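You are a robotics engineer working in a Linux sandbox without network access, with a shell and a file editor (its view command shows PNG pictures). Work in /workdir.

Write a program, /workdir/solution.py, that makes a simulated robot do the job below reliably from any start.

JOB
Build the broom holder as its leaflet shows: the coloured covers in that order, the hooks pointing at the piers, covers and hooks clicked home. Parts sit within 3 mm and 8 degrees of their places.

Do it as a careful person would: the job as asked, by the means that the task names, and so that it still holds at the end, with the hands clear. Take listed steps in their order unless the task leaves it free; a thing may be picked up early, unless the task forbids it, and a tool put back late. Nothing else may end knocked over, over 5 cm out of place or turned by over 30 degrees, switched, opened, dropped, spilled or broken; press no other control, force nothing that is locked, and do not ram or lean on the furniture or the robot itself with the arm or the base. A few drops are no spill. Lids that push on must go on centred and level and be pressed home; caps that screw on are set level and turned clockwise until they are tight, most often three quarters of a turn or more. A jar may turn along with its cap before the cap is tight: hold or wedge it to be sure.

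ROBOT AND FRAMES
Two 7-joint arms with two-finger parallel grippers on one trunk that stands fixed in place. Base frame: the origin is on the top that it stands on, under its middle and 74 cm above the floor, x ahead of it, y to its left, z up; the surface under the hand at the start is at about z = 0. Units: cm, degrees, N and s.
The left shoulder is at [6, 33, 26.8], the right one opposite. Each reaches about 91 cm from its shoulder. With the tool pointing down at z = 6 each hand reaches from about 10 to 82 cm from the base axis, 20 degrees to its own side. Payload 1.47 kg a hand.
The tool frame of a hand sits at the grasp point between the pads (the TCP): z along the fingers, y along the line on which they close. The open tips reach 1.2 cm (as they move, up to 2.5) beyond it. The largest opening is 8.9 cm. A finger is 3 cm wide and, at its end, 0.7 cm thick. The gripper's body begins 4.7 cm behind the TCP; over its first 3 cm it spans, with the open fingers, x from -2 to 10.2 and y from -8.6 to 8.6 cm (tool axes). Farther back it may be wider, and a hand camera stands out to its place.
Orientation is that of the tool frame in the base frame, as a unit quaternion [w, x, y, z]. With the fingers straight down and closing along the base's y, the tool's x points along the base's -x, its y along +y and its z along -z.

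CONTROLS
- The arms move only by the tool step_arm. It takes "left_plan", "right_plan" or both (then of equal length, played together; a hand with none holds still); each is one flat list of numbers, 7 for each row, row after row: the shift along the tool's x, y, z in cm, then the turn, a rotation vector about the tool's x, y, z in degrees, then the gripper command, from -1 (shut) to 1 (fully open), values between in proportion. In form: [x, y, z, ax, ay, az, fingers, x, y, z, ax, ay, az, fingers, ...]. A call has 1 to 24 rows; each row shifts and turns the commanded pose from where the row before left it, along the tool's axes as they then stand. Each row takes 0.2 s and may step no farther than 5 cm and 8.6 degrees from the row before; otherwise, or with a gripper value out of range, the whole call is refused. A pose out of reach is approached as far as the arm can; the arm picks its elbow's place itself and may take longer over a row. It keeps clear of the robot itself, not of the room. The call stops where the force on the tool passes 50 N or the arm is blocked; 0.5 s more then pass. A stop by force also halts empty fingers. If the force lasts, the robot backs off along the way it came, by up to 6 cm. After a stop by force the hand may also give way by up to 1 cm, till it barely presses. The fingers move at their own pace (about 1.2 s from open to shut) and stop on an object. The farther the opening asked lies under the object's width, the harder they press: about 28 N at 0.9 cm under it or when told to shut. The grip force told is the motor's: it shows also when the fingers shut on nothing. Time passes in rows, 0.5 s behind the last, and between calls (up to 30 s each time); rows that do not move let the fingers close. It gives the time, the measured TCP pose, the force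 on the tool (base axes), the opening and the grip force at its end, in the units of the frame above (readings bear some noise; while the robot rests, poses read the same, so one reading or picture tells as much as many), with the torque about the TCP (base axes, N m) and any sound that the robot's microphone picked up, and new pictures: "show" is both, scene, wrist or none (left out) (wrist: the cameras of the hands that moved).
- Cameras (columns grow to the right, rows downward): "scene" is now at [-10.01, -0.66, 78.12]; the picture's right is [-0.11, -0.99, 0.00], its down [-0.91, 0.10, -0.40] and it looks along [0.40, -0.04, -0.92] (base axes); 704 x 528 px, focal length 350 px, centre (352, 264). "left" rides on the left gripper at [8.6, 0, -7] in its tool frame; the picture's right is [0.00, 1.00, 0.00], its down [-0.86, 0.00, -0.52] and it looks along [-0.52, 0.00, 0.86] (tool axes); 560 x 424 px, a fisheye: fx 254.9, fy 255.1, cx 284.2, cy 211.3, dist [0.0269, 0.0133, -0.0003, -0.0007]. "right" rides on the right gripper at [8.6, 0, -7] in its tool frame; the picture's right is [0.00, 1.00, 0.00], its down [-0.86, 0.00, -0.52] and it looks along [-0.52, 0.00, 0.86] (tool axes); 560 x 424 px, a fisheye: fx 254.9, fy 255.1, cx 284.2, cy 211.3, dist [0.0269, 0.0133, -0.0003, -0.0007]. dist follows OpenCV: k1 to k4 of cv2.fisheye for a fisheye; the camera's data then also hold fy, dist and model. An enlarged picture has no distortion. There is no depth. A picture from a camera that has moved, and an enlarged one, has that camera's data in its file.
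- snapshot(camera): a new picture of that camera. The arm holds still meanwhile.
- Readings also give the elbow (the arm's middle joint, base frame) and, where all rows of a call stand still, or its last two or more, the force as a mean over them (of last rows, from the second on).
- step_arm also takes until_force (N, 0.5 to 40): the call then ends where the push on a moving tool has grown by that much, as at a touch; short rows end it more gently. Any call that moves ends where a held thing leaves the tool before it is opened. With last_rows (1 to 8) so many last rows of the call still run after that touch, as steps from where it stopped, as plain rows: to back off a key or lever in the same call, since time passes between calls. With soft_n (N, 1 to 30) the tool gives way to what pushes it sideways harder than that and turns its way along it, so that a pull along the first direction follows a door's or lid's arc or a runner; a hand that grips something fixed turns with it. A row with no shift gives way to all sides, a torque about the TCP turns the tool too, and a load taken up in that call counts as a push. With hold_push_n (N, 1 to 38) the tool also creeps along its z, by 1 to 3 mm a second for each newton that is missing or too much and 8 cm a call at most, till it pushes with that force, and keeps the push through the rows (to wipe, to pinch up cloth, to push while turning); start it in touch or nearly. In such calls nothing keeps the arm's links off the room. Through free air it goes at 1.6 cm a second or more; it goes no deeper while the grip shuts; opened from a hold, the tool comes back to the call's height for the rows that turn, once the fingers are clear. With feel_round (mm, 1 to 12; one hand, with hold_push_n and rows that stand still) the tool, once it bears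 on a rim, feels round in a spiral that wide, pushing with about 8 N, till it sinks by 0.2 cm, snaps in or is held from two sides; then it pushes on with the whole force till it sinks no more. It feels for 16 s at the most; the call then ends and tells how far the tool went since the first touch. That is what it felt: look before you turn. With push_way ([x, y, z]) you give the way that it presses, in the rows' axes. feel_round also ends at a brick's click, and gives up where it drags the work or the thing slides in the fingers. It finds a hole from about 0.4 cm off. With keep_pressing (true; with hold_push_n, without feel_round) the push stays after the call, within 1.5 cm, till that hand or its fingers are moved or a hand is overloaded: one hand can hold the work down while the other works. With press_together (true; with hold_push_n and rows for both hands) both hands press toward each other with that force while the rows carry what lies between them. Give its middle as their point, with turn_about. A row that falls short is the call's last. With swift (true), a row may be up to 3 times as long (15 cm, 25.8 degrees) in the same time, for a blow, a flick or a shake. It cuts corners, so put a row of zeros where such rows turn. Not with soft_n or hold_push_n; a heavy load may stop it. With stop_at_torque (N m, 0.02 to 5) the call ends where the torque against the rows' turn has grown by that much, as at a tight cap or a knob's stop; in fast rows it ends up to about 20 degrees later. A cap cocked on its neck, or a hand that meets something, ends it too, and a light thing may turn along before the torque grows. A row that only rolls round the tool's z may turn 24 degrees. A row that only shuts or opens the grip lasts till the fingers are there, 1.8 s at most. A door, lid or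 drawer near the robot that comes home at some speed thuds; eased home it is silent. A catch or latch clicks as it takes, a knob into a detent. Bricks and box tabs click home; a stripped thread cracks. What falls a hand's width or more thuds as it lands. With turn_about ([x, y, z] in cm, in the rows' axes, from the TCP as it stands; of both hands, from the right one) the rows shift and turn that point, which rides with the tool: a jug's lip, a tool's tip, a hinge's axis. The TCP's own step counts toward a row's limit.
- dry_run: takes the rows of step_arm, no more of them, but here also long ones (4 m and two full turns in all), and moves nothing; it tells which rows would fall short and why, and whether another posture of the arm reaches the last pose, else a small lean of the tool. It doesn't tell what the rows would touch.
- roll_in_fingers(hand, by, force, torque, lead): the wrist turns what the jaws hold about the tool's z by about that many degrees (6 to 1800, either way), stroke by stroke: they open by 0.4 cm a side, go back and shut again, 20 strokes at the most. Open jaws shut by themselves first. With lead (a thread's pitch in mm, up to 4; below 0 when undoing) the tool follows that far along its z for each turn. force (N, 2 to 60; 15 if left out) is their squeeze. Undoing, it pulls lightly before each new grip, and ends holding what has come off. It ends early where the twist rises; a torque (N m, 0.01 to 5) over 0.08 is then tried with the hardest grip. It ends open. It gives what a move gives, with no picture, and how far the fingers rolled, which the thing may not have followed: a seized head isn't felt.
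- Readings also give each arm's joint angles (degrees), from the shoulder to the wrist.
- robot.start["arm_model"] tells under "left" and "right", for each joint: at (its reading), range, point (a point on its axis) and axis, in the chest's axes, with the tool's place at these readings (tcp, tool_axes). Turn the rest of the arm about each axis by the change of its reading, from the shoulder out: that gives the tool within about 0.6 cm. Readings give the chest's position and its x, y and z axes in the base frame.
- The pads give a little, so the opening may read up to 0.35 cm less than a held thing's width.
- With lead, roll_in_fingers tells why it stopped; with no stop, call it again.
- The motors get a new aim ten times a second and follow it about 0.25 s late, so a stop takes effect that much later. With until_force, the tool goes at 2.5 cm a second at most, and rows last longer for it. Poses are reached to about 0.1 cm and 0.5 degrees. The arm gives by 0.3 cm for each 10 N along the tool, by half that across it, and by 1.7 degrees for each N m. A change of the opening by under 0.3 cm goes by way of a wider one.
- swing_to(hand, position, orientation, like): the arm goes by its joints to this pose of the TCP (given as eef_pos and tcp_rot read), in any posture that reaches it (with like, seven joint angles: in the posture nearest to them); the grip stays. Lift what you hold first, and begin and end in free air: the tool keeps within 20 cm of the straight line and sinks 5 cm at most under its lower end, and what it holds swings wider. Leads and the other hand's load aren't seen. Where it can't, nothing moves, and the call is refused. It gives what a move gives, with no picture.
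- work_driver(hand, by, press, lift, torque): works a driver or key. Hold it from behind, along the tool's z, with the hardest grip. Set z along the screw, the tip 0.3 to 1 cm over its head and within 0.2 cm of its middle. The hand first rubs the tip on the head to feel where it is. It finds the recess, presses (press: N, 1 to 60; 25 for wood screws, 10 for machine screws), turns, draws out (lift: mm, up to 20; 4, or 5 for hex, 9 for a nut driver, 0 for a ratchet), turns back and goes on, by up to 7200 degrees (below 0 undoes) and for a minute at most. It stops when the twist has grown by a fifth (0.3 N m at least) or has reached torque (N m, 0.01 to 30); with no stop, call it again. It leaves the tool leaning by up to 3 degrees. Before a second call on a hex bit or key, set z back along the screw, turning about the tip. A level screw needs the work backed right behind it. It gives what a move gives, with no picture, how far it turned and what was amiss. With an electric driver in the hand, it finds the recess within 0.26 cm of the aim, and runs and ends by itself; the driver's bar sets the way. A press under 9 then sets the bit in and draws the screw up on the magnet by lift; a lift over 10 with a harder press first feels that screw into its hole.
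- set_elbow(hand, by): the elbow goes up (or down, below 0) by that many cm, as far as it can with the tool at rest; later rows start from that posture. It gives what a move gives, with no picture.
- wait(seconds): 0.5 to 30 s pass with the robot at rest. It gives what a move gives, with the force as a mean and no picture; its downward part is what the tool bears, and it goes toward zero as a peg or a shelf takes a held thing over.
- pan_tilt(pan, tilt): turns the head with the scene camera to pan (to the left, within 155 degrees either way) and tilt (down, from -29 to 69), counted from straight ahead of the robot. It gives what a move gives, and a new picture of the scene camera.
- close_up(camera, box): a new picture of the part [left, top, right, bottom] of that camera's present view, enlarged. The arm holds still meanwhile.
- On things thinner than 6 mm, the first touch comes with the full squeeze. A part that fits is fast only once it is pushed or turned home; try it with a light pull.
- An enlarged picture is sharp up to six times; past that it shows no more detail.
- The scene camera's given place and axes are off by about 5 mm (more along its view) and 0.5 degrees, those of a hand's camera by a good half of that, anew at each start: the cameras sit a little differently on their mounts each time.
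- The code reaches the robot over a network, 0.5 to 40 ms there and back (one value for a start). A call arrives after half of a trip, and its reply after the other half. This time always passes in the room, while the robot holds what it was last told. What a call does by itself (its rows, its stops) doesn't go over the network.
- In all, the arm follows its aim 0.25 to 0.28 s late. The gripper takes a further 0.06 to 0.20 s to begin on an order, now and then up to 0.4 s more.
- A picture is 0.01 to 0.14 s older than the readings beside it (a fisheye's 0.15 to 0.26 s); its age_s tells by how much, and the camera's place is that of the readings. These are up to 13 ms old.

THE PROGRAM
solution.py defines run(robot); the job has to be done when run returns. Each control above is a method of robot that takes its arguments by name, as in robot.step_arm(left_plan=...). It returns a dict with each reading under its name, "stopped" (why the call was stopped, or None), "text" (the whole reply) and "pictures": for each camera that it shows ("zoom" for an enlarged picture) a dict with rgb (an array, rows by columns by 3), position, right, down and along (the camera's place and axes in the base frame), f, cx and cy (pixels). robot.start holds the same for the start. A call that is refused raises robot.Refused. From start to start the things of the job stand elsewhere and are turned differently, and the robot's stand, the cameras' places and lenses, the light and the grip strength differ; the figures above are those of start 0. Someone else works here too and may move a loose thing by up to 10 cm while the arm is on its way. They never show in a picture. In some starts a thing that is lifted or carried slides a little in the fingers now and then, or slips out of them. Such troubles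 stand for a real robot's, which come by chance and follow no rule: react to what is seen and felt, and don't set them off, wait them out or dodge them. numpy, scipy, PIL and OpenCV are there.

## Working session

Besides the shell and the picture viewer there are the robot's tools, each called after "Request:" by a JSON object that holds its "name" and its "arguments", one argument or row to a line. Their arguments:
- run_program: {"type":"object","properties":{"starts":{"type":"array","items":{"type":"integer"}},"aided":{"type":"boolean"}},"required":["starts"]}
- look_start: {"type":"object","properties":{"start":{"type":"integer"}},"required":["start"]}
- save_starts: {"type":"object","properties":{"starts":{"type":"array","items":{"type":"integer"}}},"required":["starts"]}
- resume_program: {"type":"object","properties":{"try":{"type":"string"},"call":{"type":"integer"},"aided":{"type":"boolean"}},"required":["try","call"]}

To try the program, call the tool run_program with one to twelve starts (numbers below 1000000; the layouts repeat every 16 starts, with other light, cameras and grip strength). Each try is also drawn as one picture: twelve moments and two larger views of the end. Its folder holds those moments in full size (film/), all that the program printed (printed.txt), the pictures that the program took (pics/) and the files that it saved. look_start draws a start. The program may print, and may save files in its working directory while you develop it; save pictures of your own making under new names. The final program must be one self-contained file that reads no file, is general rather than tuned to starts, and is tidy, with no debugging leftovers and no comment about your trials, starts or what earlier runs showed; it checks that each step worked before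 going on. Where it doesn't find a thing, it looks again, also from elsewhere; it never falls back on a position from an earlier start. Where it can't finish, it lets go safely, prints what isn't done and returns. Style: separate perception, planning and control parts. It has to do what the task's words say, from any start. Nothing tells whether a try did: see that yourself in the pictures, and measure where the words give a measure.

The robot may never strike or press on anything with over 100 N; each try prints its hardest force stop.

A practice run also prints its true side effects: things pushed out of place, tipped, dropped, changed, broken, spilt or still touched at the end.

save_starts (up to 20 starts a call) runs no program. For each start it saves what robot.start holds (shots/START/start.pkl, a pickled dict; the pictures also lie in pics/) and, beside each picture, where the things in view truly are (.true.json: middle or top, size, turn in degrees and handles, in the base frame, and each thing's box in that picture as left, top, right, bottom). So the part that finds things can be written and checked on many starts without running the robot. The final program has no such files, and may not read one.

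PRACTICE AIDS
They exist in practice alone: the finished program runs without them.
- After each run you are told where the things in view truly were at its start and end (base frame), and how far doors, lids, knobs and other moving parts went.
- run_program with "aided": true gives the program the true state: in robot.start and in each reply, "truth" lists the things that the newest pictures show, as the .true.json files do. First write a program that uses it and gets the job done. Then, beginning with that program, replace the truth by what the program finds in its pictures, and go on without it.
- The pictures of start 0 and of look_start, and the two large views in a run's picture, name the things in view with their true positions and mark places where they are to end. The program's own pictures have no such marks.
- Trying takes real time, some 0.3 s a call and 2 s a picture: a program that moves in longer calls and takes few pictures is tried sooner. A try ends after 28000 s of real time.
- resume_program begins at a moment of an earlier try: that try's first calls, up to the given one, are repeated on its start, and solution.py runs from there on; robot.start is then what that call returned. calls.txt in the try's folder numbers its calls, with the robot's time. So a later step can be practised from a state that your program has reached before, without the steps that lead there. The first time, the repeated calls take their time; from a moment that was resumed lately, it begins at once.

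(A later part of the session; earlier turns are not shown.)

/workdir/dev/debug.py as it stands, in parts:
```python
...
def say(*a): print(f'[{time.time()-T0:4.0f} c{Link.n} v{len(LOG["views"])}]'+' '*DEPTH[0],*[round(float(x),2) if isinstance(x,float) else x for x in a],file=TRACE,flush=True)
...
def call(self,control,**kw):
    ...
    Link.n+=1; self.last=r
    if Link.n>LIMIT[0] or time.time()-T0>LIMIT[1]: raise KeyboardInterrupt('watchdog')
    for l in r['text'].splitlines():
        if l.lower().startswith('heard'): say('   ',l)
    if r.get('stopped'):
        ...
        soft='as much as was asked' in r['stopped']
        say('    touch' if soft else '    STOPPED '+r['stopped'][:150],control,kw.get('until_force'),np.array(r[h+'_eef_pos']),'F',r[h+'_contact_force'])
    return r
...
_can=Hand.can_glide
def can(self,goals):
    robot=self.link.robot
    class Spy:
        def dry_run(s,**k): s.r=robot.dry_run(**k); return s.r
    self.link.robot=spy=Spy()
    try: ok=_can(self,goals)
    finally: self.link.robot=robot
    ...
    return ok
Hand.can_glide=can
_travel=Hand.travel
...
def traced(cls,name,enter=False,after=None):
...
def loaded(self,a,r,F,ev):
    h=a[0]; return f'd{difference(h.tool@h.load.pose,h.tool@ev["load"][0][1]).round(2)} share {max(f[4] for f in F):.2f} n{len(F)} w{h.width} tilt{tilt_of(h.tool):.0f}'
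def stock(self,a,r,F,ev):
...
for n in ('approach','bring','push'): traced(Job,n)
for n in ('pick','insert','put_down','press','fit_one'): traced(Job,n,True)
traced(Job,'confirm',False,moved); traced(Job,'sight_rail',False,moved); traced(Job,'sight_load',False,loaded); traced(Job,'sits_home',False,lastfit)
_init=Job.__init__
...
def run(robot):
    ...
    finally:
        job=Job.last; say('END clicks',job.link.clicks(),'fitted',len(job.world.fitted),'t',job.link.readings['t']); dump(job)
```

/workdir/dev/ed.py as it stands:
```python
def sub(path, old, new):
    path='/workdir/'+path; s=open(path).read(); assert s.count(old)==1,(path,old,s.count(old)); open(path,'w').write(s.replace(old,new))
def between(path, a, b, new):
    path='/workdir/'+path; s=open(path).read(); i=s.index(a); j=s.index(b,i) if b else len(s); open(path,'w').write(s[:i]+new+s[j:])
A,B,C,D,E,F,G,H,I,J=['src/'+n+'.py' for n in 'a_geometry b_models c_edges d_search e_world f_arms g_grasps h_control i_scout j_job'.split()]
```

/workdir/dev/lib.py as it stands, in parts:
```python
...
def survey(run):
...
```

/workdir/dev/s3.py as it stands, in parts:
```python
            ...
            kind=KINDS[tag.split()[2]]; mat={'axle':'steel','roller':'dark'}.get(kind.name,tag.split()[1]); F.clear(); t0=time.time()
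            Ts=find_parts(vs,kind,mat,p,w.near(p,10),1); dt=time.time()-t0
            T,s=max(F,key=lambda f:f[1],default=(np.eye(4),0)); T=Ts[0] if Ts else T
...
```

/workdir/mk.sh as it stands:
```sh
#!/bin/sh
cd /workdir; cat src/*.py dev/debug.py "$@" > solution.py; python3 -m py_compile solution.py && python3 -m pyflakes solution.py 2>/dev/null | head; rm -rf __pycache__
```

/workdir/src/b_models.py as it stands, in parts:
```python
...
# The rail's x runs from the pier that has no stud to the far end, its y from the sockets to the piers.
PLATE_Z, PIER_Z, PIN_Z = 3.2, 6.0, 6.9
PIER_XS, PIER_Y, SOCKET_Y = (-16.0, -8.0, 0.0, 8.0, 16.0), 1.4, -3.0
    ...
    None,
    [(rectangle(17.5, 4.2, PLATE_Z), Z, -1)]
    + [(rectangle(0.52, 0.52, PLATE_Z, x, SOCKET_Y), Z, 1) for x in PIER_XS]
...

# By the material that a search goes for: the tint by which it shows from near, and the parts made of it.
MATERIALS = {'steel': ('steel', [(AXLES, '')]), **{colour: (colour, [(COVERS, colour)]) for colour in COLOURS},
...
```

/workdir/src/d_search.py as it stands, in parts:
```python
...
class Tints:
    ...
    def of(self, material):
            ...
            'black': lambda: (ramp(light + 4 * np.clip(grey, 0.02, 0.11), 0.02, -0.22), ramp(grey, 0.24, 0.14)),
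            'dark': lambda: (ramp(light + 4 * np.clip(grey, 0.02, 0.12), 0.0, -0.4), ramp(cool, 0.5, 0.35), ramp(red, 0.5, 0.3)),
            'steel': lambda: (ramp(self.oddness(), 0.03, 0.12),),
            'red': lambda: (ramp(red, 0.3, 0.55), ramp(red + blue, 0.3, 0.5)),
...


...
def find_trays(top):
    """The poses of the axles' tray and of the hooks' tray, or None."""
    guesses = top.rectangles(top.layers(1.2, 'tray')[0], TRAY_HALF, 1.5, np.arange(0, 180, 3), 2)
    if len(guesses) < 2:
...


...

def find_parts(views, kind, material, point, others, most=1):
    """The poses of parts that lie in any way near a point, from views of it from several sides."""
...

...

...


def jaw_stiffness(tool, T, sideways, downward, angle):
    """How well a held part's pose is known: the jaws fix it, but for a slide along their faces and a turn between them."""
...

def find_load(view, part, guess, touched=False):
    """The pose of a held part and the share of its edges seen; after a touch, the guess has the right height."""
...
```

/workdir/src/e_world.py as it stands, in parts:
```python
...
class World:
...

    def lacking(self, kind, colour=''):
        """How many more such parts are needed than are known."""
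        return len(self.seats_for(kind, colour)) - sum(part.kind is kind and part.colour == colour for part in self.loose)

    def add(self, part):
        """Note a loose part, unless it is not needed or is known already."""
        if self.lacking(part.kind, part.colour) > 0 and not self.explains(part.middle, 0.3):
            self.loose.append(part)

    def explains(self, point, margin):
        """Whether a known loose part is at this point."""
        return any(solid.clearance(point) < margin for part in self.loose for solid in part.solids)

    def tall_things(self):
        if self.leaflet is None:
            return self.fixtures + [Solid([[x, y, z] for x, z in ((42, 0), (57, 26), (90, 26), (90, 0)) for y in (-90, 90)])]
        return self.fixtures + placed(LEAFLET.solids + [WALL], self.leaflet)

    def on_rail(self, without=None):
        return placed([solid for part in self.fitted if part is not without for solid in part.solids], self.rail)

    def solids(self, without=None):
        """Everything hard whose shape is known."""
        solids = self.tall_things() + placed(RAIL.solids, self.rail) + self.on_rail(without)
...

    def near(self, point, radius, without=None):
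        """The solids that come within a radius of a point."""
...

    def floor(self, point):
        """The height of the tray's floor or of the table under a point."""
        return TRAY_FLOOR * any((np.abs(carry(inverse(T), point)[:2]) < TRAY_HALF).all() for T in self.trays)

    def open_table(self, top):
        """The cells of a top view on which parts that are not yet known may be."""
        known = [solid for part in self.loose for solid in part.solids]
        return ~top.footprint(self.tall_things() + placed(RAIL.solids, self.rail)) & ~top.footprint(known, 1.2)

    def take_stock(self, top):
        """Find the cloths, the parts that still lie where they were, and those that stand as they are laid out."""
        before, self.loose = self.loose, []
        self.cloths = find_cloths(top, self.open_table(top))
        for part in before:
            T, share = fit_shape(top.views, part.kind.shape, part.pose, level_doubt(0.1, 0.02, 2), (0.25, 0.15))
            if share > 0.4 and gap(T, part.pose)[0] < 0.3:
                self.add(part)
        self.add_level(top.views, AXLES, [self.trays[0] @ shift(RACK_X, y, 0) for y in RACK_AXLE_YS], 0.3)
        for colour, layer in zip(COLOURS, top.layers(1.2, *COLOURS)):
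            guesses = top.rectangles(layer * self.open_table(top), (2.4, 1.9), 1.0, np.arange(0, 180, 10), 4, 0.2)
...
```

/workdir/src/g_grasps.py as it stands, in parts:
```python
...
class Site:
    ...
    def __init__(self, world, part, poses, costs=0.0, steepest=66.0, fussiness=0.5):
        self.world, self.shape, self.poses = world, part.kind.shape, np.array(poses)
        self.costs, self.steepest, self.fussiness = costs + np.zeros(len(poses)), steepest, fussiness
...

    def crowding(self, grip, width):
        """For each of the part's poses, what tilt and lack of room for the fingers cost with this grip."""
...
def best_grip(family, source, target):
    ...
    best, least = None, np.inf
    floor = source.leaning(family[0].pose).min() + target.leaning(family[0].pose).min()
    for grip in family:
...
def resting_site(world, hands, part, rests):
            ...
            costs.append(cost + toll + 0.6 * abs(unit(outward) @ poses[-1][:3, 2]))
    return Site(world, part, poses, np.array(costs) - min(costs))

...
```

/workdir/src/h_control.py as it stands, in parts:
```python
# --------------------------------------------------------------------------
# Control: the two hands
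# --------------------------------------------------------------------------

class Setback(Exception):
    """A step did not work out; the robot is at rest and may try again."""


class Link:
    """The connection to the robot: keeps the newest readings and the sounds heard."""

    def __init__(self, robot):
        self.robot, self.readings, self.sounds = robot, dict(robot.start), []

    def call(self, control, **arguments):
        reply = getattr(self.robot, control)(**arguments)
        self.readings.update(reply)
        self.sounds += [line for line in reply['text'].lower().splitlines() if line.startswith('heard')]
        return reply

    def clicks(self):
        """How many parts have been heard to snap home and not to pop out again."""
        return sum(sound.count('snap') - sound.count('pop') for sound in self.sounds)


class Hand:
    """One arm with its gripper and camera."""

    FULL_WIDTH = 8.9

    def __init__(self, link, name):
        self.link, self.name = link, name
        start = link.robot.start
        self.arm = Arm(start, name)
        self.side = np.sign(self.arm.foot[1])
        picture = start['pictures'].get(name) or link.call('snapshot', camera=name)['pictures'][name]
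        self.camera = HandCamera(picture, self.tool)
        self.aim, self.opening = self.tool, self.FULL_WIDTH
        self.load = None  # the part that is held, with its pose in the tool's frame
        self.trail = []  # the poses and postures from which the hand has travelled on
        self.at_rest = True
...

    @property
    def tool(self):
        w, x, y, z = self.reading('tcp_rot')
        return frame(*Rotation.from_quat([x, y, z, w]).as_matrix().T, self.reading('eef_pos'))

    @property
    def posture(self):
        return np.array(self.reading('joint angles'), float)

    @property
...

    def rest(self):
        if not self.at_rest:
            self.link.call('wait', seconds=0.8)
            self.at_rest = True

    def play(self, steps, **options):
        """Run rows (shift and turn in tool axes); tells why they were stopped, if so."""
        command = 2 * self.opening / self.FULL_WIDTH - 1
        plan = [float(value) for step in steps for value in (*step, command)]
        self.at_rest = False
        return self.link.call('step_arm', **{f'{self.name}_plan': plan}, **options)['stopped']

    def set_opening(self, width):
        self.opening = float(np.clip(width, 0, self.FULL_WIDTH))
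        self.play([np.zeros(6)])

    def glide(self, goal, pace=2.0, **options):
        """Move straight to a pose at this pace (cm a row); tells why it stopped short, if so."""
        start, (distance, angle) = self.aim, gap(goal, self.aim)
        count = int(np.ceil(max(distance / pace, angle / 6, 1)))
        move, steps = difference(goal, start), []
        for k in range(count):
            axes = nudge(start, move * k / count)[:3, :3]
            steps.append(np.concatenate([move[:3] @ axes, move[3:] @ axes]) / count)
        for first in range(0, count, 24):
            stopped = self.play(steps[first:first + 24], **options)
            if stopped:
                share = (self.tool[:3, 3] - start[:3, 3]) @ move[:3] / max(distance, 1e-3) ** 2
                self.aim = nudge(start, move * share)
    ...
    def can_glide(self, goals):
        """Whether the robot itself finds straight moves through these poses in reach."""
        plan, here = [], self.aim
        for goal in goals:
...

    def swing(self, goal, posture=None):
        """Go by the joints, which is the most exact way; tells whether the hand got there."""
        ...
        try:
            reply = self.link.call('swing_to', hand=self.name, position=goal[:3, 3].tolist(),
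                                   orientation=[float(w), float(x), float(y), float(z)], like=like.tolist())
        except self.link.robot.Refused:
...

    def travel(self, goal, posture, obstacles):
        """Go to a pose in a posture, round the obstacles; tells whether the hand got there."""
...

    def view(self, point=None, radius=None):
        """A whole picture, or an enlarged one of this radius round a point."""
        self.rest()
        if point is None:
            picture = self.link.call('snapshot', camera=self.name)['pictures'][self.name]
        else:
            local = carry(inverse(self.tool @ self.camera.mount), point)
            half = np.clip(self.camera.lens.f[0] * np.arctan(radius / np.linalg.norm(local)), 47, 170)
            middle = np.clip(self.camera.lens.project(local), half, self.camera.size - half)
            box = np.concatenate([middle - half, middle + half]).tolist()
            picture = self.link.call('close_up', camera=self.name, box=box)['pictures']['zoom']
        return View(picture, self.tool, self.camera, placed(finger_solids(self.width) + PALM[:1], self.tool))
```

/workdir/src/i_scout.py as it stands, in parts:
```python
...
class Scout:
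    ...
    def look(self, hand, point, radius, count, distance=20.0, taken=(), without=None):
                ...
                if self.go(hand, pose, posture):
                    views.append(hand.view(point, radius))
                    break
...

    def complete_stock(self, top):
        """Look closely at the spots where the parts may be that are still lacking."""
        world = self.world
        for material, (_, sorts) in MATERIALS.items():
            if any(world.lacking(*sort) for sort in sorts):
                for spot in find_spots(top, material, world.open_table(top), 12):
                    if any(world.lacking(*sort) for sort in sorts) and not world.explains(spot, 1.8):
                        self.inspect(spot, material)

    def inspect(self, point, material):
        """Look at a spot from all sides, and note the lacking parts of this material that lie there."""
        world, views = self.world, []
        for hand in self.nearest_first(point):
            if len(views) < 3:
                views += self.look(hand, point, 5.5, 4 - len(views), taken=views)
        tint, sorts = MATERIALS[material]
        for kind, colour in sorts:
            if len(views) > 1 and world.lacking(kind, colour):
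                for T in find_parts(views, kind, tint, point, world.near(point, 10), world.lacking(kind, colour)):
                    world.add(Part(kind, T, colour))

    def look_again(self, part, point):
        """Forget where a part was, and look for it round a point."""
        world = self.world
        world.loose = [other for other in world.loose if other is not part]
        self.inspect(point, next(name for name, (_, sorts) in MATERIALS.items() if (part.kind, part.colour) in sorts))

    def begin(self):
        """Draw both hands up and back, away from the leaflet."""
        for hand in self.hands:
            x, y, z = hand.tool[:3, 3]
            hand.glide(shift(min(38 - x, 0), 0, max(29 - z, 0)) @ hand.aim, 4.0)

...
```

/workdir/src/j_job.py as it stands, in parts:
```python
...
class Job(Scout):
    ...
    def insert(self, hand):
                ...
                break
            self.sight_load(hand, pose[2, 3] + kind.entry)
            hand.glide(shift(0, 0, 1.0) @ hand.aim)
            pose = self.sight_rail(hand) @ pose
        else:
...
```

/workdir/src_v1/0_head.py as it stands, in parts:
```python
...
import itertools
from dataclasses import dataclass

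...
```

View /workdir/pics/a.png

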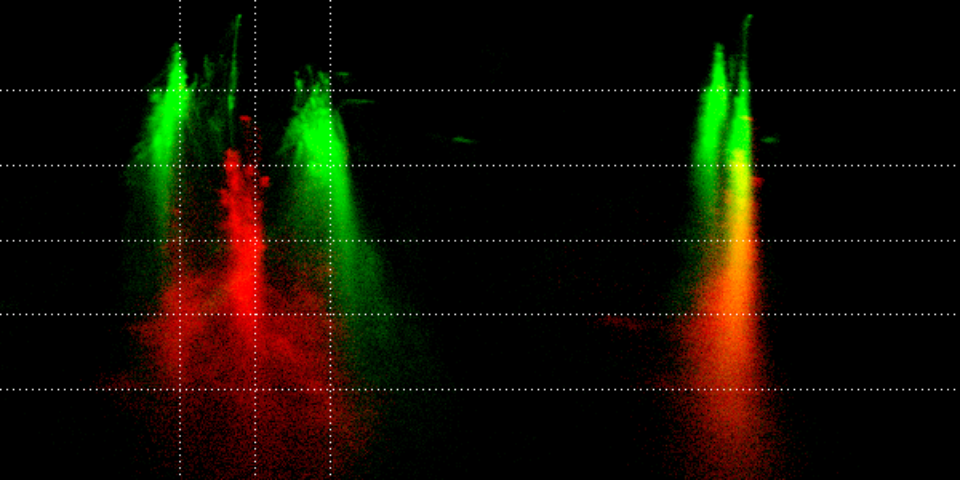

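```bash
cd /workdir && python3 - <<'EOF'
exec(open('/workdir/dev/ed.py').read())
sub(D,"""            'dark': lambda: (ramp(light + 4 * np.clip(grey, 0.02, 0.12), 0.0, -0.4), ramp(cool, 0.5, 0.35), ramp(red, 0.5, 0.3)),
""","""            'dark': lambda: (ramp(light + 4 * np.clip(grey, 0.02, 0.16), 0.0, -0.4), ramp(cool + 0.2 * light, 0.32, 0.18),
                             ramp(red, 0.5, 0.3)),
""")
between(D,"def find_parts(","def jaw_stiffness(",'''def likeliest_pose(views, volume, kind, point, others):
    """The pose in which a part explains the views best, with its merit: from about 1 up, the part is there."""
    core, body = core_and_body(kind.shape)

    def judged(guess):
        T, share = fit_shape(views, kind.shape, guess, FREE_DOUBT, (0.3, 0.2, 0.1, 0.06), others)
        fill = volume.fill(T[None, :3, :3], carry(T, core)[None, None], body)[0, 0]
        free = Obstacles(others).clearance(carry(T, core + body), 1.0).min()
        return share + 0.5 * fill - max(-free - 0.15, 0) - 0.3 * max(free - 0.3, 0), T

    guesses = [T for fill, T in volume.poses(kind, 5) if fill > 0.55]
    fits = [judged(T) for T in guesses + (axle_guesses(views, point, others) if kind is AXLES else [])]
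    merit, T = max(fits, key=lambda fit: fit[0], default=(0, None))
    if merit > 0.65:
        variants = [turn(Z, angle) for angle in (-90, -55, -25, 25, 55, 90, 180) if kind is HOOKS]
        variants += [shift(0, 0, along) for along in (-1.0, -0.5, 0.5, 1.0) if kind is AXLES]
        fits += [judged(T @ variant) for variant in variants]
    return max(fits, key=lambda fit: fit[0], default=(0, None))


def find_parts(views, kinds, material, point, others):
    """Yield the kind and pose of each part that lies in any way near a point, from views from several sides."""
    volume = Volume(views, material, point, others)
    while True:
        fits = [(*likeliest_pose(views, volume, kind, point, others), kind) for kind in kinds]
        merit, T, kind = max(fits, key=lambda fit: fit[0])
        if merit < (1.0 if kind is AXLES else 0.93):
            return
        yield kind, T
        others = others + placed(kind.shape.solids, T)
        volume.put([Solid(carry(T, kind.shape.middle + 1.15 * (kind.shape.corners - kind.shape.middle)))], 0)


''')
between(B,"# By the material that","TRAY_HALF,",'''# By the material that a search goes for: the tint by which it shows from near, and the kinds made of it.
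MATERIALS = {'black': ('dark', (HOOKS, ROLLERS)), **{colour: (colour, (COVERS,)) for colour in COLOURS},
             'steel': ('steel', (AXLES,))}

''')
# ---- world
between(E,"    @property\n    def name(self)","    @property\n    def middle",'''    @property
    def name(self):
        return f'{self.colour} {self.kind.name}'.strip()

    @property
    def material(self):
        return self.colour or ('steel' if self.kind is AXLES else 'black')

''')
between(E,"    def lacking(","    def tall_things(",'''    def lacking(self, kind, colour=''):
        """How many more such parts are needed than are known."""
        return len(self.seats_for(kind, colour)) - sum(part.kind is kind and part.colour == colour for part in self.loose)

    def sought(self, material):
        """The kinds of this material of which parts are lacking."""
        return [kind for kind in MATERIALS[material][1] if self.lacking(kind, material * (kind is COVERS)) > 0]

    def add(self, part):
        """Note a part, unless it is not needed or is known already; one that sits in a seat counts as fitted."""
        if self.lacking(part.kind, part.colour) <= 0 or self.explains(part.middle, 0.3):
            return
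        for seat in self.seats_for(part.kind, part.colour):
            if alike(part.kind, part.pose, self.rail @ seat, 0.25, 6):
                return self.fitted.append(Part(part.kind, seat, part.colour))
        self.loose.append(part)

    def explains(self, point, margin):
        """Whether a known part is at this point."""
        return any(solid.clearance(point) < margin for solid in self.on_rail() + self.lying())

''')
between(E,"    def solids(self, without=None):\n        \"\"\"Everything","    def near(",'''    def lying(self, without=None):
        return [solid for part in self.loose if part is not without for solid in part.solids]

    def furnishings(self):
        return [solid for shape, T in zip((RAIL, *TRAYS), (self.rail, *self.trays)) for solid in placed(shape.solids, T)]

    def solids(self, without=None):
        """Everything hard whose shape is known."""
        return self.tall_things() + self.furnishings() + self.on_rail(without) + self.lying(without)

''')
between(E,"    def open_table(","    def take_stock(",'''    def open_table(self, top):
        """The cells of a top view on which no known part and nothing tall is."""
        return ~top.footprint(self.tall_things() + self.on_rail(), 0.5) & ~top.footprint(self.lying(), 1.2)

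    def hiding_places(self, top, material):
        """Points round which a lacking part of this material may be, the likeliest first."""
        free = self.open_table(top)
        if material != 'steel':
            return find_spots(top, material, free, 10)
        busy = [solid for solid in self.furnishings() if solid.corners[:, 2].max() > TRAY_RIM + 0.1] + self.cloths
        along_rail = list(carry(self.rail, [(x, 0, 4.5) for x in range(-18, 19, 6)]))
        along_rack = list(carry(self.trays[0], [(RACK_X, y, 2.5) for y in (-4.4, 4.4)]))
        return find_spots(top, material, free & ~top.footprint(busy, 1.0), 4) + along_rack + along_rail

''')
sub(E,"self.cloths = find_cloths(top, self.open_table(top))","self.cloths = find_cloths(top, self.open_table(top) & ~top.footprint(self.furnishings()))")
# ---- hand
between(H,"class Link:","class Hand:",'''class Slip(Setback):
    """A part left the fingers; its pose tells where it is likely to have landed."""

    def __init__(self, part):
        super().__init__(f'the {part.name} slipped out of the fingers')
        self.part = part


class Link:
    """The connection to the robot: keeps the newest readings and counts the clicks heard."""

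    def __init__(self, robot):
        self.robot, self.readings = robot, dict(robot.start)
        self.clicks = 0  # the parts that snapped home, less those that popped out again

    def call(self, control, **arguments):
        reply = getattr(self.robot, control)(**arguments)
        self.readings.update(reply)
        for line in reply['text'].lower().splitlines():
            if line.startswith('heard'):
                self.clicks += line.count('snap') - line.count('pop')
        return reply


''')
between(H,"    def rest(self):","    def set_opening(",'''    def rest(self):
        if not self.at_rest:
            self.link.call('wait', seconds=0.8)
            self.at_rest = True

    def check_load(self):
        """Raise a slip if the fingers no longer hold their part."""
        if self.load and self.width < self.held_width - 0.15:
            self.rest()
            self.held_width = self.width
            if self.width < 0.4:
                part, self.load, self.aim = self.load, None, self.tool
                x, y, z = carry(self.tool, part.middle)
                raise Slip(Part(part.kind, shift(0, 0, min(2.5 - z, 0)) @ self.tool @ part.pose, part.colour))

    def move(self, control, **arguments):
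        """Make a call that moves the hand; tells why it was stopped, if so."""
        stopped = self.link.call(control, **arguments)['stopped']
        self.at_rest = False
        self.check_load()
        return stopped

    def plan(self, steps):
        """The argument that gives these steps (shift and turn in tool axes) as rows."""
        command = 2 * self.opening / self.FULL_WIDTH - 1
        return {f'{self.name}_plan': [float(value) for step in steps for value in (*step, command)]}

''')
sub(H,"""        self.opening = float(np.clip(width, 0, self.FULL_WIDTH))
        self.play([np.zeros(6)])
""","""        width = float(np.clip(width, 0, self.FULL_WIDTH))
        if width != self.opening:
            self.opening = width
            self.move('step_arm', **self.plan([np.zeros(6)]))
""")
sub(H,"stopped = self.play(steps[first:first + 24], **options)","stopped = self.move('step_arm', **self.plan(steps[first:first + 24]), **options)")
between(H,"        plan, here = [], self.aim","    def swing(",'''        steps = [(difference(b, a).reshape(2, 3) @ a[:3, :3]).ravel() for a, b in zip([self.aim, *goals], goals)]
        return 'fall short' not in self.link.call('dry_run', **self.plan(steps))['text']

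''')
between(H,"        try:\n            reply = self.link.call('swing_to'","    def travel(",'''        try:
            stopped = self.move('swing_to', hand=self.name, position=goal[:3, 3].tolist(),
                                orientation=[float(w), float(x), float(y), float(z)], like=like.tolist())
        except self.link.robot.Refused:
            return False
        arrived = not stopped and gap(self.tool, goal)[0] < 1.0
        self.aim = goal if arrived else self.tool
        return arrived

''')
sub(H,"""        self.load = None  # the part that is held, with its pose in the tool's frame
""","""        self.load, self.held_width = None, 0.0  # the part that is held, with its pose in the tool's frame
""")
between(H,"    def view(self",None,'''    def view(self, point=None, radius=None):
        """A whole picture, in which the load is only a screen, or an enlarged one of this radius round a point."""
        self.rest()
        screens = finger_solids(self.width) + PALM[:1]
        if point is None:
            picture = self.link.call('snapshot', camera=self.name)['pictures'][self.name]
            screens += self.load.solids if self.load else []
        else:
            local = carry(inverse(self.tool @ self.camera.mount), point)
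            half = np.clip(self.camera.lens.f[0] * np.arctan(radius / np.linalg.norm(local)), 47, 170)
            middle = np.clip(self.camera.lens.project(local), half, self.camera.size - half)
            box = np.concatenate([middle - half, middle + half]).tolist()
            picture = self.link.call('close_up', camera=self.name, box=box)['pictures']['zoom']
        self.check_load()
        return View(picture, self.tool, self.camera, placed(screens, self.tool))


''')
# ---- scout
sub(I,"""        \"\"\"Enlarged views of a point from several sides.\"\"\"""","""        \"\"\"Views of a point from several sides: enlarged to a radius round it, or whole if that is None.\"\"\"""")
sub(I,"views.append(hand.view(point, radius))","views.append(hand.view(point, radius) if radius else hand.view())")
between(I,"    def complete_stock(","    def begin(",'''    def complete_stock(self, top):
        """Look closely at the places where the parts may be that are still lacking."""
        world = self.world
        for material in MATERIALS:
            for spot in world.hiding_places(top, material) if world.sought(material) else ():
                if world.sought(material) and not any(solid.clearance(spot) < 1.8 for solid in world.lying()):
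                    self.inspect(spot, material)

    def inspect(self, point, material):
        """Look at a spot from all sides, and note the lacking parts of this material that lie there."""
        world, views = self.world, []
        for hand in self.nearest_first(point):
            if len(views) < 3:
                views += self.look(hand, point, 5.5, 4 - len(views), taken=views)
        if len(views) > 1 and world.sought(material):
            for kind, T in find_parts(views, world.sought(material), MATERIALS[material][0], point, world.near(point, 10)):
                world.add(Part(kind, T, material * (kind is COVERS)))
                if not world.sought(material):
                    break

    def sight_rail(self, hand):
        """Measure where the rail is now; gives the move by which it was off."""
        world = self.world
        rail, share = align_rail([hand.view()], world.rail, 0.8, world.on_rail())
        if share < 0.45:
            views = self.look(hand, world.rail[:3, 3], None, 3, 30.0)
            world.rail = seen(find_rail(TopView(views, world.tall_things())), 'rail')
            raise Setback('the rail was not where it had been')
        move, world.rail = rail @ inverse(world.rail), rail
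        return move

''')
open('/workdir/'+J,'w').write('''# --------------------------------------------------------------------------
# Control 3: picking, fitting and checking, in the order of the leaflet
# --------------------------------------------------------------------------

class Job(Scout):
    """Builds the holder."""

    HOVER = 0.35  # how far above the first contact a guarded descent begins
    AIMS = np.vstack([np.zeros((2, 3)), ring(0.17, 0, corners=6)[[0, 3, 1, 4, 2, 5]]])  # the tries at a seat
    PATIENCE = 9000.0  # seconds on the robot's clock

    def __init__(self, robot):
        super().__init__(robot)
        self.failed = []  # the tool poses at which a pick went wrong
        self.mislaid = []  # parts to be looked for, near their last poses
        self.unsure = True  # whether the table has to be surveyed
        self.tries_left = 0  # to fit the part that is held, before it is put down
        self.presses = Counter()

    # ---- picking

    def approach(self, part, target):
        """Bring a hand to where it can see a part and take it with a grip that suits the target."""
        source = lying_site(self.world, part)
        plans = plan_picks(self.nearest_first(part.middle), part.kind, source, target)
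        fresh = (plan for plan in plans if not any((np.array(gap(plan[2][1], T)) < (0.6, 12)).all() for T in self.failed))
        for hand, grip, path, postures in itertools.islice(fresh, 12):
            hand.set_opening(source.opening(path[1], grip.width))
            if self.go(hand, path[0], postures[0]) and hand.can_glide(path[1:]):
                return hand, grip, path
        return None

    def confirm(self, hand, part):
        """See that a part still lies where it was found; gives the small move by which it is off."""
        view, others = hand.view(part.middle, 4.5), self.world.near(part.middle, 12, part)
        guess = slid([view], part.kind.shape, part.pose, 0.5, others)
        T, share = fit_shape([view], part.kind.shape, guess, level_doubt(0.3, 0.01, 3), (0.25, 0.12, 0.06), others)
        if share < 0.5:
            self.mislay(part)
            raise Setback(f'the {part.name} was not where it had been')
        move, part.pose = T @ inverse(part.pose), T
        return move

    def mislay(self, part):
        self.world.loose.remove(part)
        self.mislaid.append(part)

    def pick(self, part, hand, grip, path):
        """Take the part from where the hand hovers, and lift it clear."""
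        back, at, lifted = self.confirm(hand, part) @ path
        if gap(back, hand.aim)[0] > 0.1:
            hand.swing(back)
        hand.glide(at, 0.5, until_force=6.0)
        reached, wide = gap(hand.tool, at)[0] < 0.45, hand.opening
        if reached:
            hand.set_opening(0)
        if not reached or abs(hand.width - grip.width) > 0.35:
            self.failed.append(at)
            hand.set_opening(wide)
            hand.glide(back, 1.0)
            self.mislay(part)
            raise Setback(f'the {part.name} was not gripped')
        held = inverse(grip.pose)
        off = difference(inverse(hand.tool) @ at @ held, held) * [1, 0, 1, 0, 1, 0]
        self.world.loose.remove(part)
        hand.load, hand.held_width = Part(part.kind, nudge(held, off), part.colour), hand.width
        hand.glide(lifted, 0.5, until_force=25.0)

    # ---- carrying

    def sight_load(self, hand, touched_at=None):
        """Measure how the part sits in the fingers; touched_at is the height of its origin, if that is known."""
        guess = hand.tool @ hand.load.pose
        if touched_at is not None:
            guess[2, 3] = touched_at
        view = hand.view(carry(guess, hand.load.kind.shape.middle), 4.0)
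        T, share = find_load(view, hand.load, guess, touched_at is not None)
        if share > 0.4:
            hand.load.pose = inverse(view.tool) @ T

    def bring(self, hand, site, suits=lambda pose: True):
        """Carry the load to above the best of a site's poses, one that suits if there is any; gives that pose."""
        held = hand.load.pose
        some, others = itertools.tee(itertools.islice(site.ways(hand, inverse(held), hand.width), 16))
        ways = itertools.chain((way for way in some if suits(way[1][1] @ held)), others)
        for _, (back, at, lifted), postures in itertools.islice(ways, 6):
            if self.go(hand, lifted, postures[2]) and hand.can_glide([at, back]):
                return at @ held
        raise Setback(f'there is no way to bring the {hand.load.name} to its place')

    def deliver(self, hand, site, **wishes):
        """Bring the load to a site and measure it there; plans anew if it has slid in the fingers."""
        for _ in range(3):
            held = hand.load.pose
            pose = self.bring(hand, site, **wishes)
            self.sight_load(hand)
            if alike(hand.load.kind, held, hand.load.pose, 0.3, 5):
                break
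        return pose

    def let_go(self, hand, site):
        """Open the fingers and draw them back along themselves."""
        opening = site.opening(hand.tool, hand.width)
        hand.load = None
        hand.set_opening(opening)
        tips = carry(hand.aim, finger_points(hand.width))[:, 2].min()
        hand.glide(hand.aim @ shift(0, 0, -max((CRUISE - tips) / -hand.aim[2, 2], 4.0)), 1.0)

    def put_down(self, hand, site):
        """Set the load down at a resting site."""
        part = hand.load
        pose = self.deliver(hand, site, suits=lambda T: leads_on(self.world, self.hands, Part(part.kind, T, part.colour)))
        goal = pose @ inverse(part.pose)
        hand.swing(shift(0, 0, 1.0) @ goal)
        hand.glide(shift(0, 0, -0.8) @ goal, 0.15, until_force=2.5)
        self.let_go(hand, site)
        self.mislaid.append(Part(part.kind, pose, part.colour))

    # ---- fitting

    def push(self, hand, goal, clicks, forces=(4.0, 7.0, 10.0)):
        """Lower the hand in ever firmer touches till it is at the goal, or a part snaps; gives its height above it."""
        before = self.link.clicks
        for force in forces:
            hand.glide(shift(0, 0, -0.5) @ goal, 0.2, until_force=force)
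            above = hand.tool[2, 3] - goal[2, 3]
            if self.link.clicks > before:
                return 0.0
            if above < 0.15 and not clicks:
                break
        return above

    def insert(self, hand):
        """Fit the load to one of its seats."""
        world, part, kind = self.world, hand.load, hand.load.kind
        pose = self.deliver(hand, seat_site(world, part))
        for aside in self.AIMS:
            pose = self.sight_rail(hand) @ pose
            goal = shift(*aside) @ pose @ inverse(part.pose)
            hover = shift(0, 0, kind.entry + self.HOVER) @ goal
            if not hand.swing(hover):
                raise Setback(f'the {part.name} did not get to its seat')
            above = self.push(hand, goal, kind.clicks)
            if above < 0.5 * min(kind.entry, 1.0):
                break
            hand.glide(shift(0, 0, 1.0) @ hover, 0.5)
            self.sight_load(hand)
        else:
            self.tries_left = 0
            raise Setback(f'the {part.name} did not go in')
        self.let_go(hand, seat_site(world, part))
        part.pose = min(world.seats_for(kind, part.colour), key=lambda seat: misfit(kind, world.rail @ seat, pose)[0])
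        world.fitted.append(part)
        self.check_fit(hand, part, [hand.view(carry(world.rail, part.middle), 4.5)])

    def sits_home(self, views, part):
        """Whether a fitted part is seen in its seat."""
        seat = self.world.rail @ part.pose
        others = self.world.near(seat[:3, 3], 14, part)
        T, share = fit_shape(views, part.kind.shape, seat, [0.1, 0.1, 0.3, 2, 2, 3], (0.3, 0.15, 0.08), others)
        return share > 0.45 and alike(part.kind, T, seat, 0.25, 6)

    def check_fit(self, hand, part, views):
        """See a part in its seat, in these views or from other sides; if it is not there, it has to be looked for."""
        if self.sits_home(views, part):
            return
        self.world.fitted.remove(part)
        self.mislaid.append(Part(part.kind, self.world.rail @ part.pose, part.colour))
        self.sight_rail(hand)
        raise Setback(f'the {part.name} is not seen in its seat')

    def press(self, part):
        """Press a fitted part down with the shut finger tips."""
        self.presses[part] += 1
        for hand in self.nearest_first(carry(self.world.rail, part.middle)):
            for _, (above, at), postures in itertools.islice(pressing_ways(self.world, hand, part), 3):
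                if self.go(hand, above, postures[0]):
                    above, at = self.sight_rail(hand) @ np.array([above, at])
                    hand.set_opening(0)
                    if hand.swing(shift(0, 0, 0.6) @ at):
                        self.push(hand, shift(0, 0, -0.5) @ at, True, (4.0, 8.0, 12.0))
                    return hand.glide(above)

    def unclicked(self):
        """The covers and hooks that may not have snapped home, the likeliest first."""
        parts = [part for part in self.world.fitted[::-1] if part.kind.clicks]
        return sorted(parts, key=self.presses.__getitem__) if self.link.clicks < len(parts) else []

    # ---- the order of the work

    def fetch(self, kind):
        """Pick up the handiest part of a kind; if none can go straight to its seat, lay one down afresh."""
        world = self.world
        parts = sorted((part for part in world.loose if part.kind is kind),
                       key=lambda part: (-round(part.middle[2] / 4), abs(part.pose[2, 2]) < 0.9, -part.middle[1]))
        for part in parts:
            plan = self.approach(part, seat_site(world, part))
            if plan:
                self.tries_left = 2
                return self.pick(part, *plan)
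        for rests, part in itertools.product((kind.rests[:1], kind.rests[1:]), parts):
            site = resting_site(world, self.hands, part, rests)
            plan = self.approach(part, site)
            if plan:
                self.pick(part, *plan)
                return self.put_down(plan[0], site)
        self.failed.clear()
        world.loose = [part for part in world.loose if part.kind is not kind]
        self.unsure = True
        raise Setback(f'no {kind.name} can be gripped')

    def look_for(self, part):
        """Look for a part round its last pose; if it is not there, the whole table has to be surveyed."""
        lacking = self.world.lacking(part.kind, part.colour)
        self.inspect(part.middle, part.material)
        self.unsure |= self.world.lacking(part.kind, part.colour) >= lacking > 0

    def check_all(self):
        """See all covers and hooks in their seats; they keep the rollers and axles in theirs."""
        hand = self.nearest_first(self.world.rail[:3, 3])[0]
        views = self.rail_views(hand)
        self.world.rail = align_rail(views, self.world.rail, 0.8, self.world.on_rail())[0]
        for part in [part for part in self.world.fitted if part.kind.clicks]:
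            self.check_fit(hand, part, views)

    def advance(self):
        """Do the next thing that the job needs; tells whether it is done."""
        world = self.world
        hand = next((hand for hand in self.hands if hand.load), None)
        kind = next((kind for kind in STEPS if world.seats_for(kind)), None)
        to_press = [part for part in self.unclicked() if self.presses[part] < 2]
        if hand and self.tries_left:
            self.tries_left -= 1
            self.insert(hand)
        elif hand:
            part = Part(hand.load.kind, hand.tool @ hand.load.pose)
            self.put_down(hand, resting_site(world, [hand], part, part.kind.rests))
        elif self.mislaid:
            self.look_for(self.mislaid.pop())
        elif self.unsure:
            self.survey()
            self.unsure = False
        elif to_press:
            self.press(to_press[0])
        elif kind:
            self.fetch(kind)
        else:
            self.check_all()
            return True
        return False

    def build(self):
        self.begin()
        setbacks = 0
        while setbacks < 40 and self.link.readings['t'] < self.PATIENCE:
            try:
                if self.advance():
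                    return
            except (Setback, self.link.robot.Refused) as setback:
                print(f'Trying again: {setback}.')
                setbacks += 1
                if isinstance(setback, Slip):
                    self.mislaid.append(setback.part)

    def finish(self):
        """Let go of everything, clear the hands away and tell what is not done."""
        for hand in self.hands:
            if hand.load:
                hand.load = None
                hand.glide(shift(0, 0, -hand.aim[2, 3]) @ hand.aim, 0.5, until_force=3.0)
                hand.set_opening(hand.width + 1.5)
        for hand in list(self.busy):
            self.park(hand)
        for kind in STEPS:
            if self.world.seats_for(kind):
                print(f'Not done: {len(self.world.seats_for(kind))} of the {kind.name}s are not fitted.')
        if self.unclicked():
            print('Not done: not all covers and hooks were heard to click home.')


def run(robot):
    job = Job(robot)
    try:
        job.build()
    finally:
        job.finish()
''')
sub('src/0_head.py',"from dataclasses","from collections import Counter\nfrom dataclasses")
sub(G,"np.array(costs) - min(costs))","np.array(costs) - min(costs, default=0))")
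sub(G,"part.kind.shape, np.array(poses)","part.kind.shape, np.reshape(poses, (-1, 4, 4))")
s=open('/workdir/'+G).read()
s=s.replace("source.leaning(family[0].pose).min() + target.leaning(family[0].pose).min()","source.least_lean(family) + target.least_lean(family)")
s=s.replace("""    def crowding(self""","""    def least_lean(self, family):
        return self.leaning(family[0].pose).min(initial=np.inf)

    def crowding(self""")
open('/workdir/'+G,'w').write(s)
d='dev/debug.py'
sub(d,"('pick','insert','put_down','press','fit_one')","('pick','insert','put_down','press','fetch','look_for','check_all')")
sub(d,"traced(Job,'sight_rail',False,moved)","traced(Scout,'sight_rail',False,moved)")
sub(d,"job.link.clicks()","job.link.clicks")
between(d,"def can(self,goals):","Hand.can_glide=can","""def can(self,goals):
    ok=_can(self,goals)
    if not ok: say('  cannot glide',self.name,goals[0][:3,3],'head %.0f tilt %.0f'%(heading(goals[0][:3,0]),tilt_of(goals[0])),self.link.last['text'][28:130].replace('\\n',' '))
    return ok
""")
sub(d,"    if Link.n>LIMIT[0] or time.time()-T0>LIMIT[1]: raise","    if Link.n>LIMIT[0] or time.time()-T0>LIMIT[1]: LIMIT[:]=1e9,1e9; raise")
sub(d,"    for l in r['text'].splitlines():\n","    if control=='dry_run' and Link.n<80: say('DRY',list(r))\n    for l in r['text'].splitlines():\n")
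sub(d,"""r['stopped'][:150]""","r['stopped'][:200]")
EOF
grep -n "x, y, z = carry(self.tool, part.middle)" src/h_control.py; sed -i 's/                x, y, z = carry(self.tool, part.middle)/                fall = max(carry(self.tool, part.middle)[2] - 2.5, 0)/; s/shift(0, 0, min(2.5 - z, 0)) @ self.tool/shift(0, 0, -fall) @ self.tool/' src/h_control.py; sed -i "s/find_parts(vs,kind,mat,p,w.near(p,10),1)/[T for _,T in itertools.islice(find_parts(vs,[kind],mat,p,w.near(p,10)),1)]/" dev/s3.py; ./mk.sh; cat > dev/s6.py <<'EOF'
exec(open('/workdir/dev/lib.py').read())
for run in sys.argv[1:]:
    L=Log(run)
    for n,ev in enumerate(L.events):
        if ev['name']=='inspect' and len(L.tagged(ev['tag']))>1:
            w=L.world(ev['before']); vs=L.tagged(ev['tag']); p=vs[0].point; others=w.near(p,10); V=Volume(vs,'dark',p,others); t0=time.time()
            m,T=likeliest_pose(vs,V,HOOKS,p,others); dt=time.time()-t0; m2,_=likeliest_pose(vs,V,ROLLERS,p,others)
            if T is None: print(run,n,'nothing'); continue
            alt=[fit_shape(vs,HOOK,T@turn(Z,a),FREE_DOUBT,(0.3,0.2,0.1,0.06),others)[1] for a in (0,90,180,-90)]
            print(run,n,'%.1fs merit %.2f roller %.2f'%(dt,m,m2),carry(T,HOOK.middle).round(1),'%.2f'%T[2,2],np.round(alt,2))
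EOF
timeout 500 python3 dev/s6.py 011_start208 011_start209 011_start210 011_start212
```

```text
83:                x, y, z = carry(self.tool, part.middle)
011_start208 1 4.9s merit 1.33 roller 0.52 [ 14.6 -28.7   2.6] 1.00 [0.83 0.42 0.56 0.56]
011_start208 2 5.0s merit 1.19 roller 0.59 [ 15.6 -37.1   2. ] 0.11 [0.7  0.54 0.52 0.52]
011_start208 3 3.9s merit 1.19 roller 0.00 [ 15.7 -44.7   2.6] 1.00 [0.72 0.5  0.53 0.48]
011_start209 1 4.3s merit 1.27 roller 0.00 [ 29.3 -18.4   2.2] 1.00 [0.79 0.51 0.54 0.48]
011_start209 2 4.3s merit 0.74 roller 0.00 [ 29.4 -33.7   2.7] 1.00 [0.84 0.53 0.51 0.56]
011_start209 3 4.6s merit 1.25 roller 0.00 [ 16.2 -27.4   2.2] 1.00 [0.77 0.45 0.5  0.43]
011_start210 1 4.4s merit 1.28 roller 0.00 [ 23.2 -39.1   2.3] 1.00 [0.8  0.5  0.57 0.53]
011_start210 2 4.1s merit 1.28 roller 0.00 [ 17.7 -52.8   2.3] 1.00 [0.79 0.48 0.49 0.44]
011_start210 3 3.8s merit 1.26 roller 0.59 [ 29.3 -59.4   2.7] 1.00 [0.76 0.47 0.54 0.48]
011_start210 4 4.2s merit 1.23 roller 0.00 [ 35.6 -45.3   1.1] 0.26 [0.75 0.54 0.62 0.56]
011_start212 1 3.9s merit 1.23 roller 0.00 [ 16.3 -23.7   1.6] 0.30 [0.75 0.59 0.59 0.54]
011_start212 2 4.1s merit 1.27 roller 0.00 [ 10.6 -22.9   2.3] 1.00 [0.78 0.51 0.52 0.48]
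011_start212 3 4.5s merit 1.23 roller 0.00 [ 19.5 -40.1   2.7] 1.00 [0.74 0.47 0.51 0.47]
```

```bash
cd /workdir && python3 - <<'EOF'
exec(open('/workdir/dev/ed.py').read())
sub(D,"""        return share + 0.5 * fill - max(-free - 0.15, 0) - 0.3 * max(free - 0.3, 0), T
""","""        may_be_in_hole = abs(T[2, 2]) > 0.97 and carry(T, kind.shape.corners)[:, 2].min() > -0.15
        return share + 0.5 * fill - max(-free - 0.15, 0) * (not may_be_in_hole) - 0.3 * max(free - 0.3, 0), T
""")
between(D,"def find_load(",None,'''def find_load(view, shape, guess, touched_at=None):
    """The pose of a held part and the share of its edges seen; touched_at is the height that a touch suggests for it."""
    pivot = view.tool @ shift(0, 0, 1.5)

    def fit(start, sideways, downward, angle, reach=0.4):
        stiffness = jaw_stiffness(view.tool, start, sideways, downward, angle)
        return fit_shape([view], shape, start, stiffness, (reach, reach / 2, 0.08, 0.05))

    T, share = fit(guess, 0.04, 0.3, 3, 0.3)
    if touched_at is not None:
        T, share = max([(T, share - 0.03), fit(shift(0, 0, touched_at - guess[2, 3]) @ guess, 0.3, 0.05, 4)], key=lambda f: f[1])
    if share < 0.65:
        slides = itertools.product((0, 0.4, 0.8, 1.2, -0.4), (0, -10, 10, -22, 22))
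        fits = [fit(shift(0, 0, -drop) @ pivot @ turn(Y, angle) @ inverse(pivot) @ guess, 0.15, 0.4, 6) for drop, angle in slides]
        T, share = max([(T, share)] + [(pose, seen - 0.06) for pose, seen in fits], key=lambda f: f[1])
    return T, share


''')
between(E,"    def add(self","    def tall_things(",'''    def add(self, part):
        """Note a part, unless it is not needed or is known already; one that sits in a seat counts as fitted."""
        known = self.lying() + placed([s for other in self.fitted if other.kind is part.kind for s in other.solids], self.rail)
        if self.lacking(part.kind, part.colour) <= 0 or any(solid.clearance(part.middle) < 0.3 for solid in known):
            return
        seats = [seat for seat in self.seats_for(part.kind, part.colour) if alike(part.kind, part.pose, self.rail @ seat, 0.25, 6)]
        if seats:
            self.fitted.append(Part(part.kind, seats[0], part.colour))
        else:
            self.loose.append(part)

''')
between(E,"    def floor(","    def open_table(",'''    def floor(self, point):
        """The height of the rail's plate, of the tray's floor or of the table under a point."""
        levels = [(self.rail, PLATE_HALF, PLATE_Z)] + [(T, TRAY_HALF, TRAY_FLOOR) for T in self.trays]
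        return next((z for T, half, z in levels if (np.abs(carry(inverse(T), point)[:2]) < half).all()), 0.0)

''')
sub(B,"PLATE_Z, PIER_Z, PIN_Z = 3.2, 6.0, 6.9","PLATE_HALF, PLATE_Z, PIER_Z, PIN_Z = (17.5, 4.2), 3.2, 6.0, 6.9")
sub(B,"rectangle(17.5, 4.2, PLATE_Z)","rectangle(*PLATE_HALF, PLATE_Z)")
between(J,"    def sight_load(","    def bring(",'''    def sight_load(self, hand, touched_at=None):
        """Measure how the part sits in the fingers; touched_at is the height that a touch suggests for it."""
        guess, shape = hand.tool @ hand.load.pose, hand.load.kind.shape
        view = hand.view(carry(guess, shape.middle), 4.0)
        T, share = find_load(view, shape, guess, touched_at)
        if share > 0.4:
            hand.load.pose = inverse(view.tool) @ T

''')
sub(J,"""            hand.glide(shift(0, 0, 1.0) @ hover, 0.5)
            self.sight_load(hand)
""","""            self.sight_load(hand, pose[2, 3] + kind.entry)
            hand.glide(shift(0, 0, 1.5 + max(above - kind.entry, 0)) @ hover, 0.5)
""")
sub(J,"(-round(part.middle[2] / 4), abs(part.pose[2, 2]) < 0.9, -part.middle[1])","(world.floor(part.middle) < PLATE_Z, abs(part.pose[2, 2]) < 0.9, -part.middle[1])")
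sub(J,"f'no {kind.name} can be gripped'","f'no {kind.name} is found that can be gripped'")
sub(J,"""        \"\"\"See a part in its seat, in these views or from other sides; if it is not there, it has to be looked for.\"\"\"""","""        \"\"\"See a part in its seat; if these views do not show it there, it has to be looked for.\"\"\"""")
sub('dev/debug.py',"share {max(f[4] for f in F):.2f} n{len(F)}","share {F[0][4]:.2f}/{max(f[4] for f in F):.2f} n{len(F)}")
EOF
./mk.sh; timeout 300 python3 dev/s6.py 011_start209; cat > dev/sum.sh <<'EOF'
#!/bin/sh
# summary of the newest run of these starts
for s in "$@"; do d=$(ls -d /workdir/runs/*_start$s | tail -1); echo "== $d"; grep -h "SETBACK\|STOPPED\|WATCHDOG\|Traceback\|Error\|END\|survey.*->\|press#\|put_down#\|look_for#\|pop\|thud" $d/trace.txt | cut -c1-170 | head -${N:-25}
echo "  refused $(grep -c REFUSED $d/trace.txt) notravel $(grep -c 'no travel' $d/trace.txt) noglide $(grep -c 'cannot glide' $d/trace.txt) inspects $(grep -c inspect# $d/trace.txt) pushes $(grep -c push# $d/trace.txt)"; done
EOF
chmod +x dev/sum.sh
```

```text
011_start209 1 3.7s merit 1.27 roller 0.00 [ 29.3 -18.4   2.2] 1.00 [0.79 0.51 0.54 0.48]
011_start209 2 3.6s merit 1.28 roller 0.00 [ 29.4 -33.7   2.7] 1.00 [0.84 0.53 0.51 0.56]
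011_start209 3 4.3s merit 1.25 roller 0.00 [ 16.2 -27.4   2.2] 1.00 [0.77 0.45 0.5  0.43]
```

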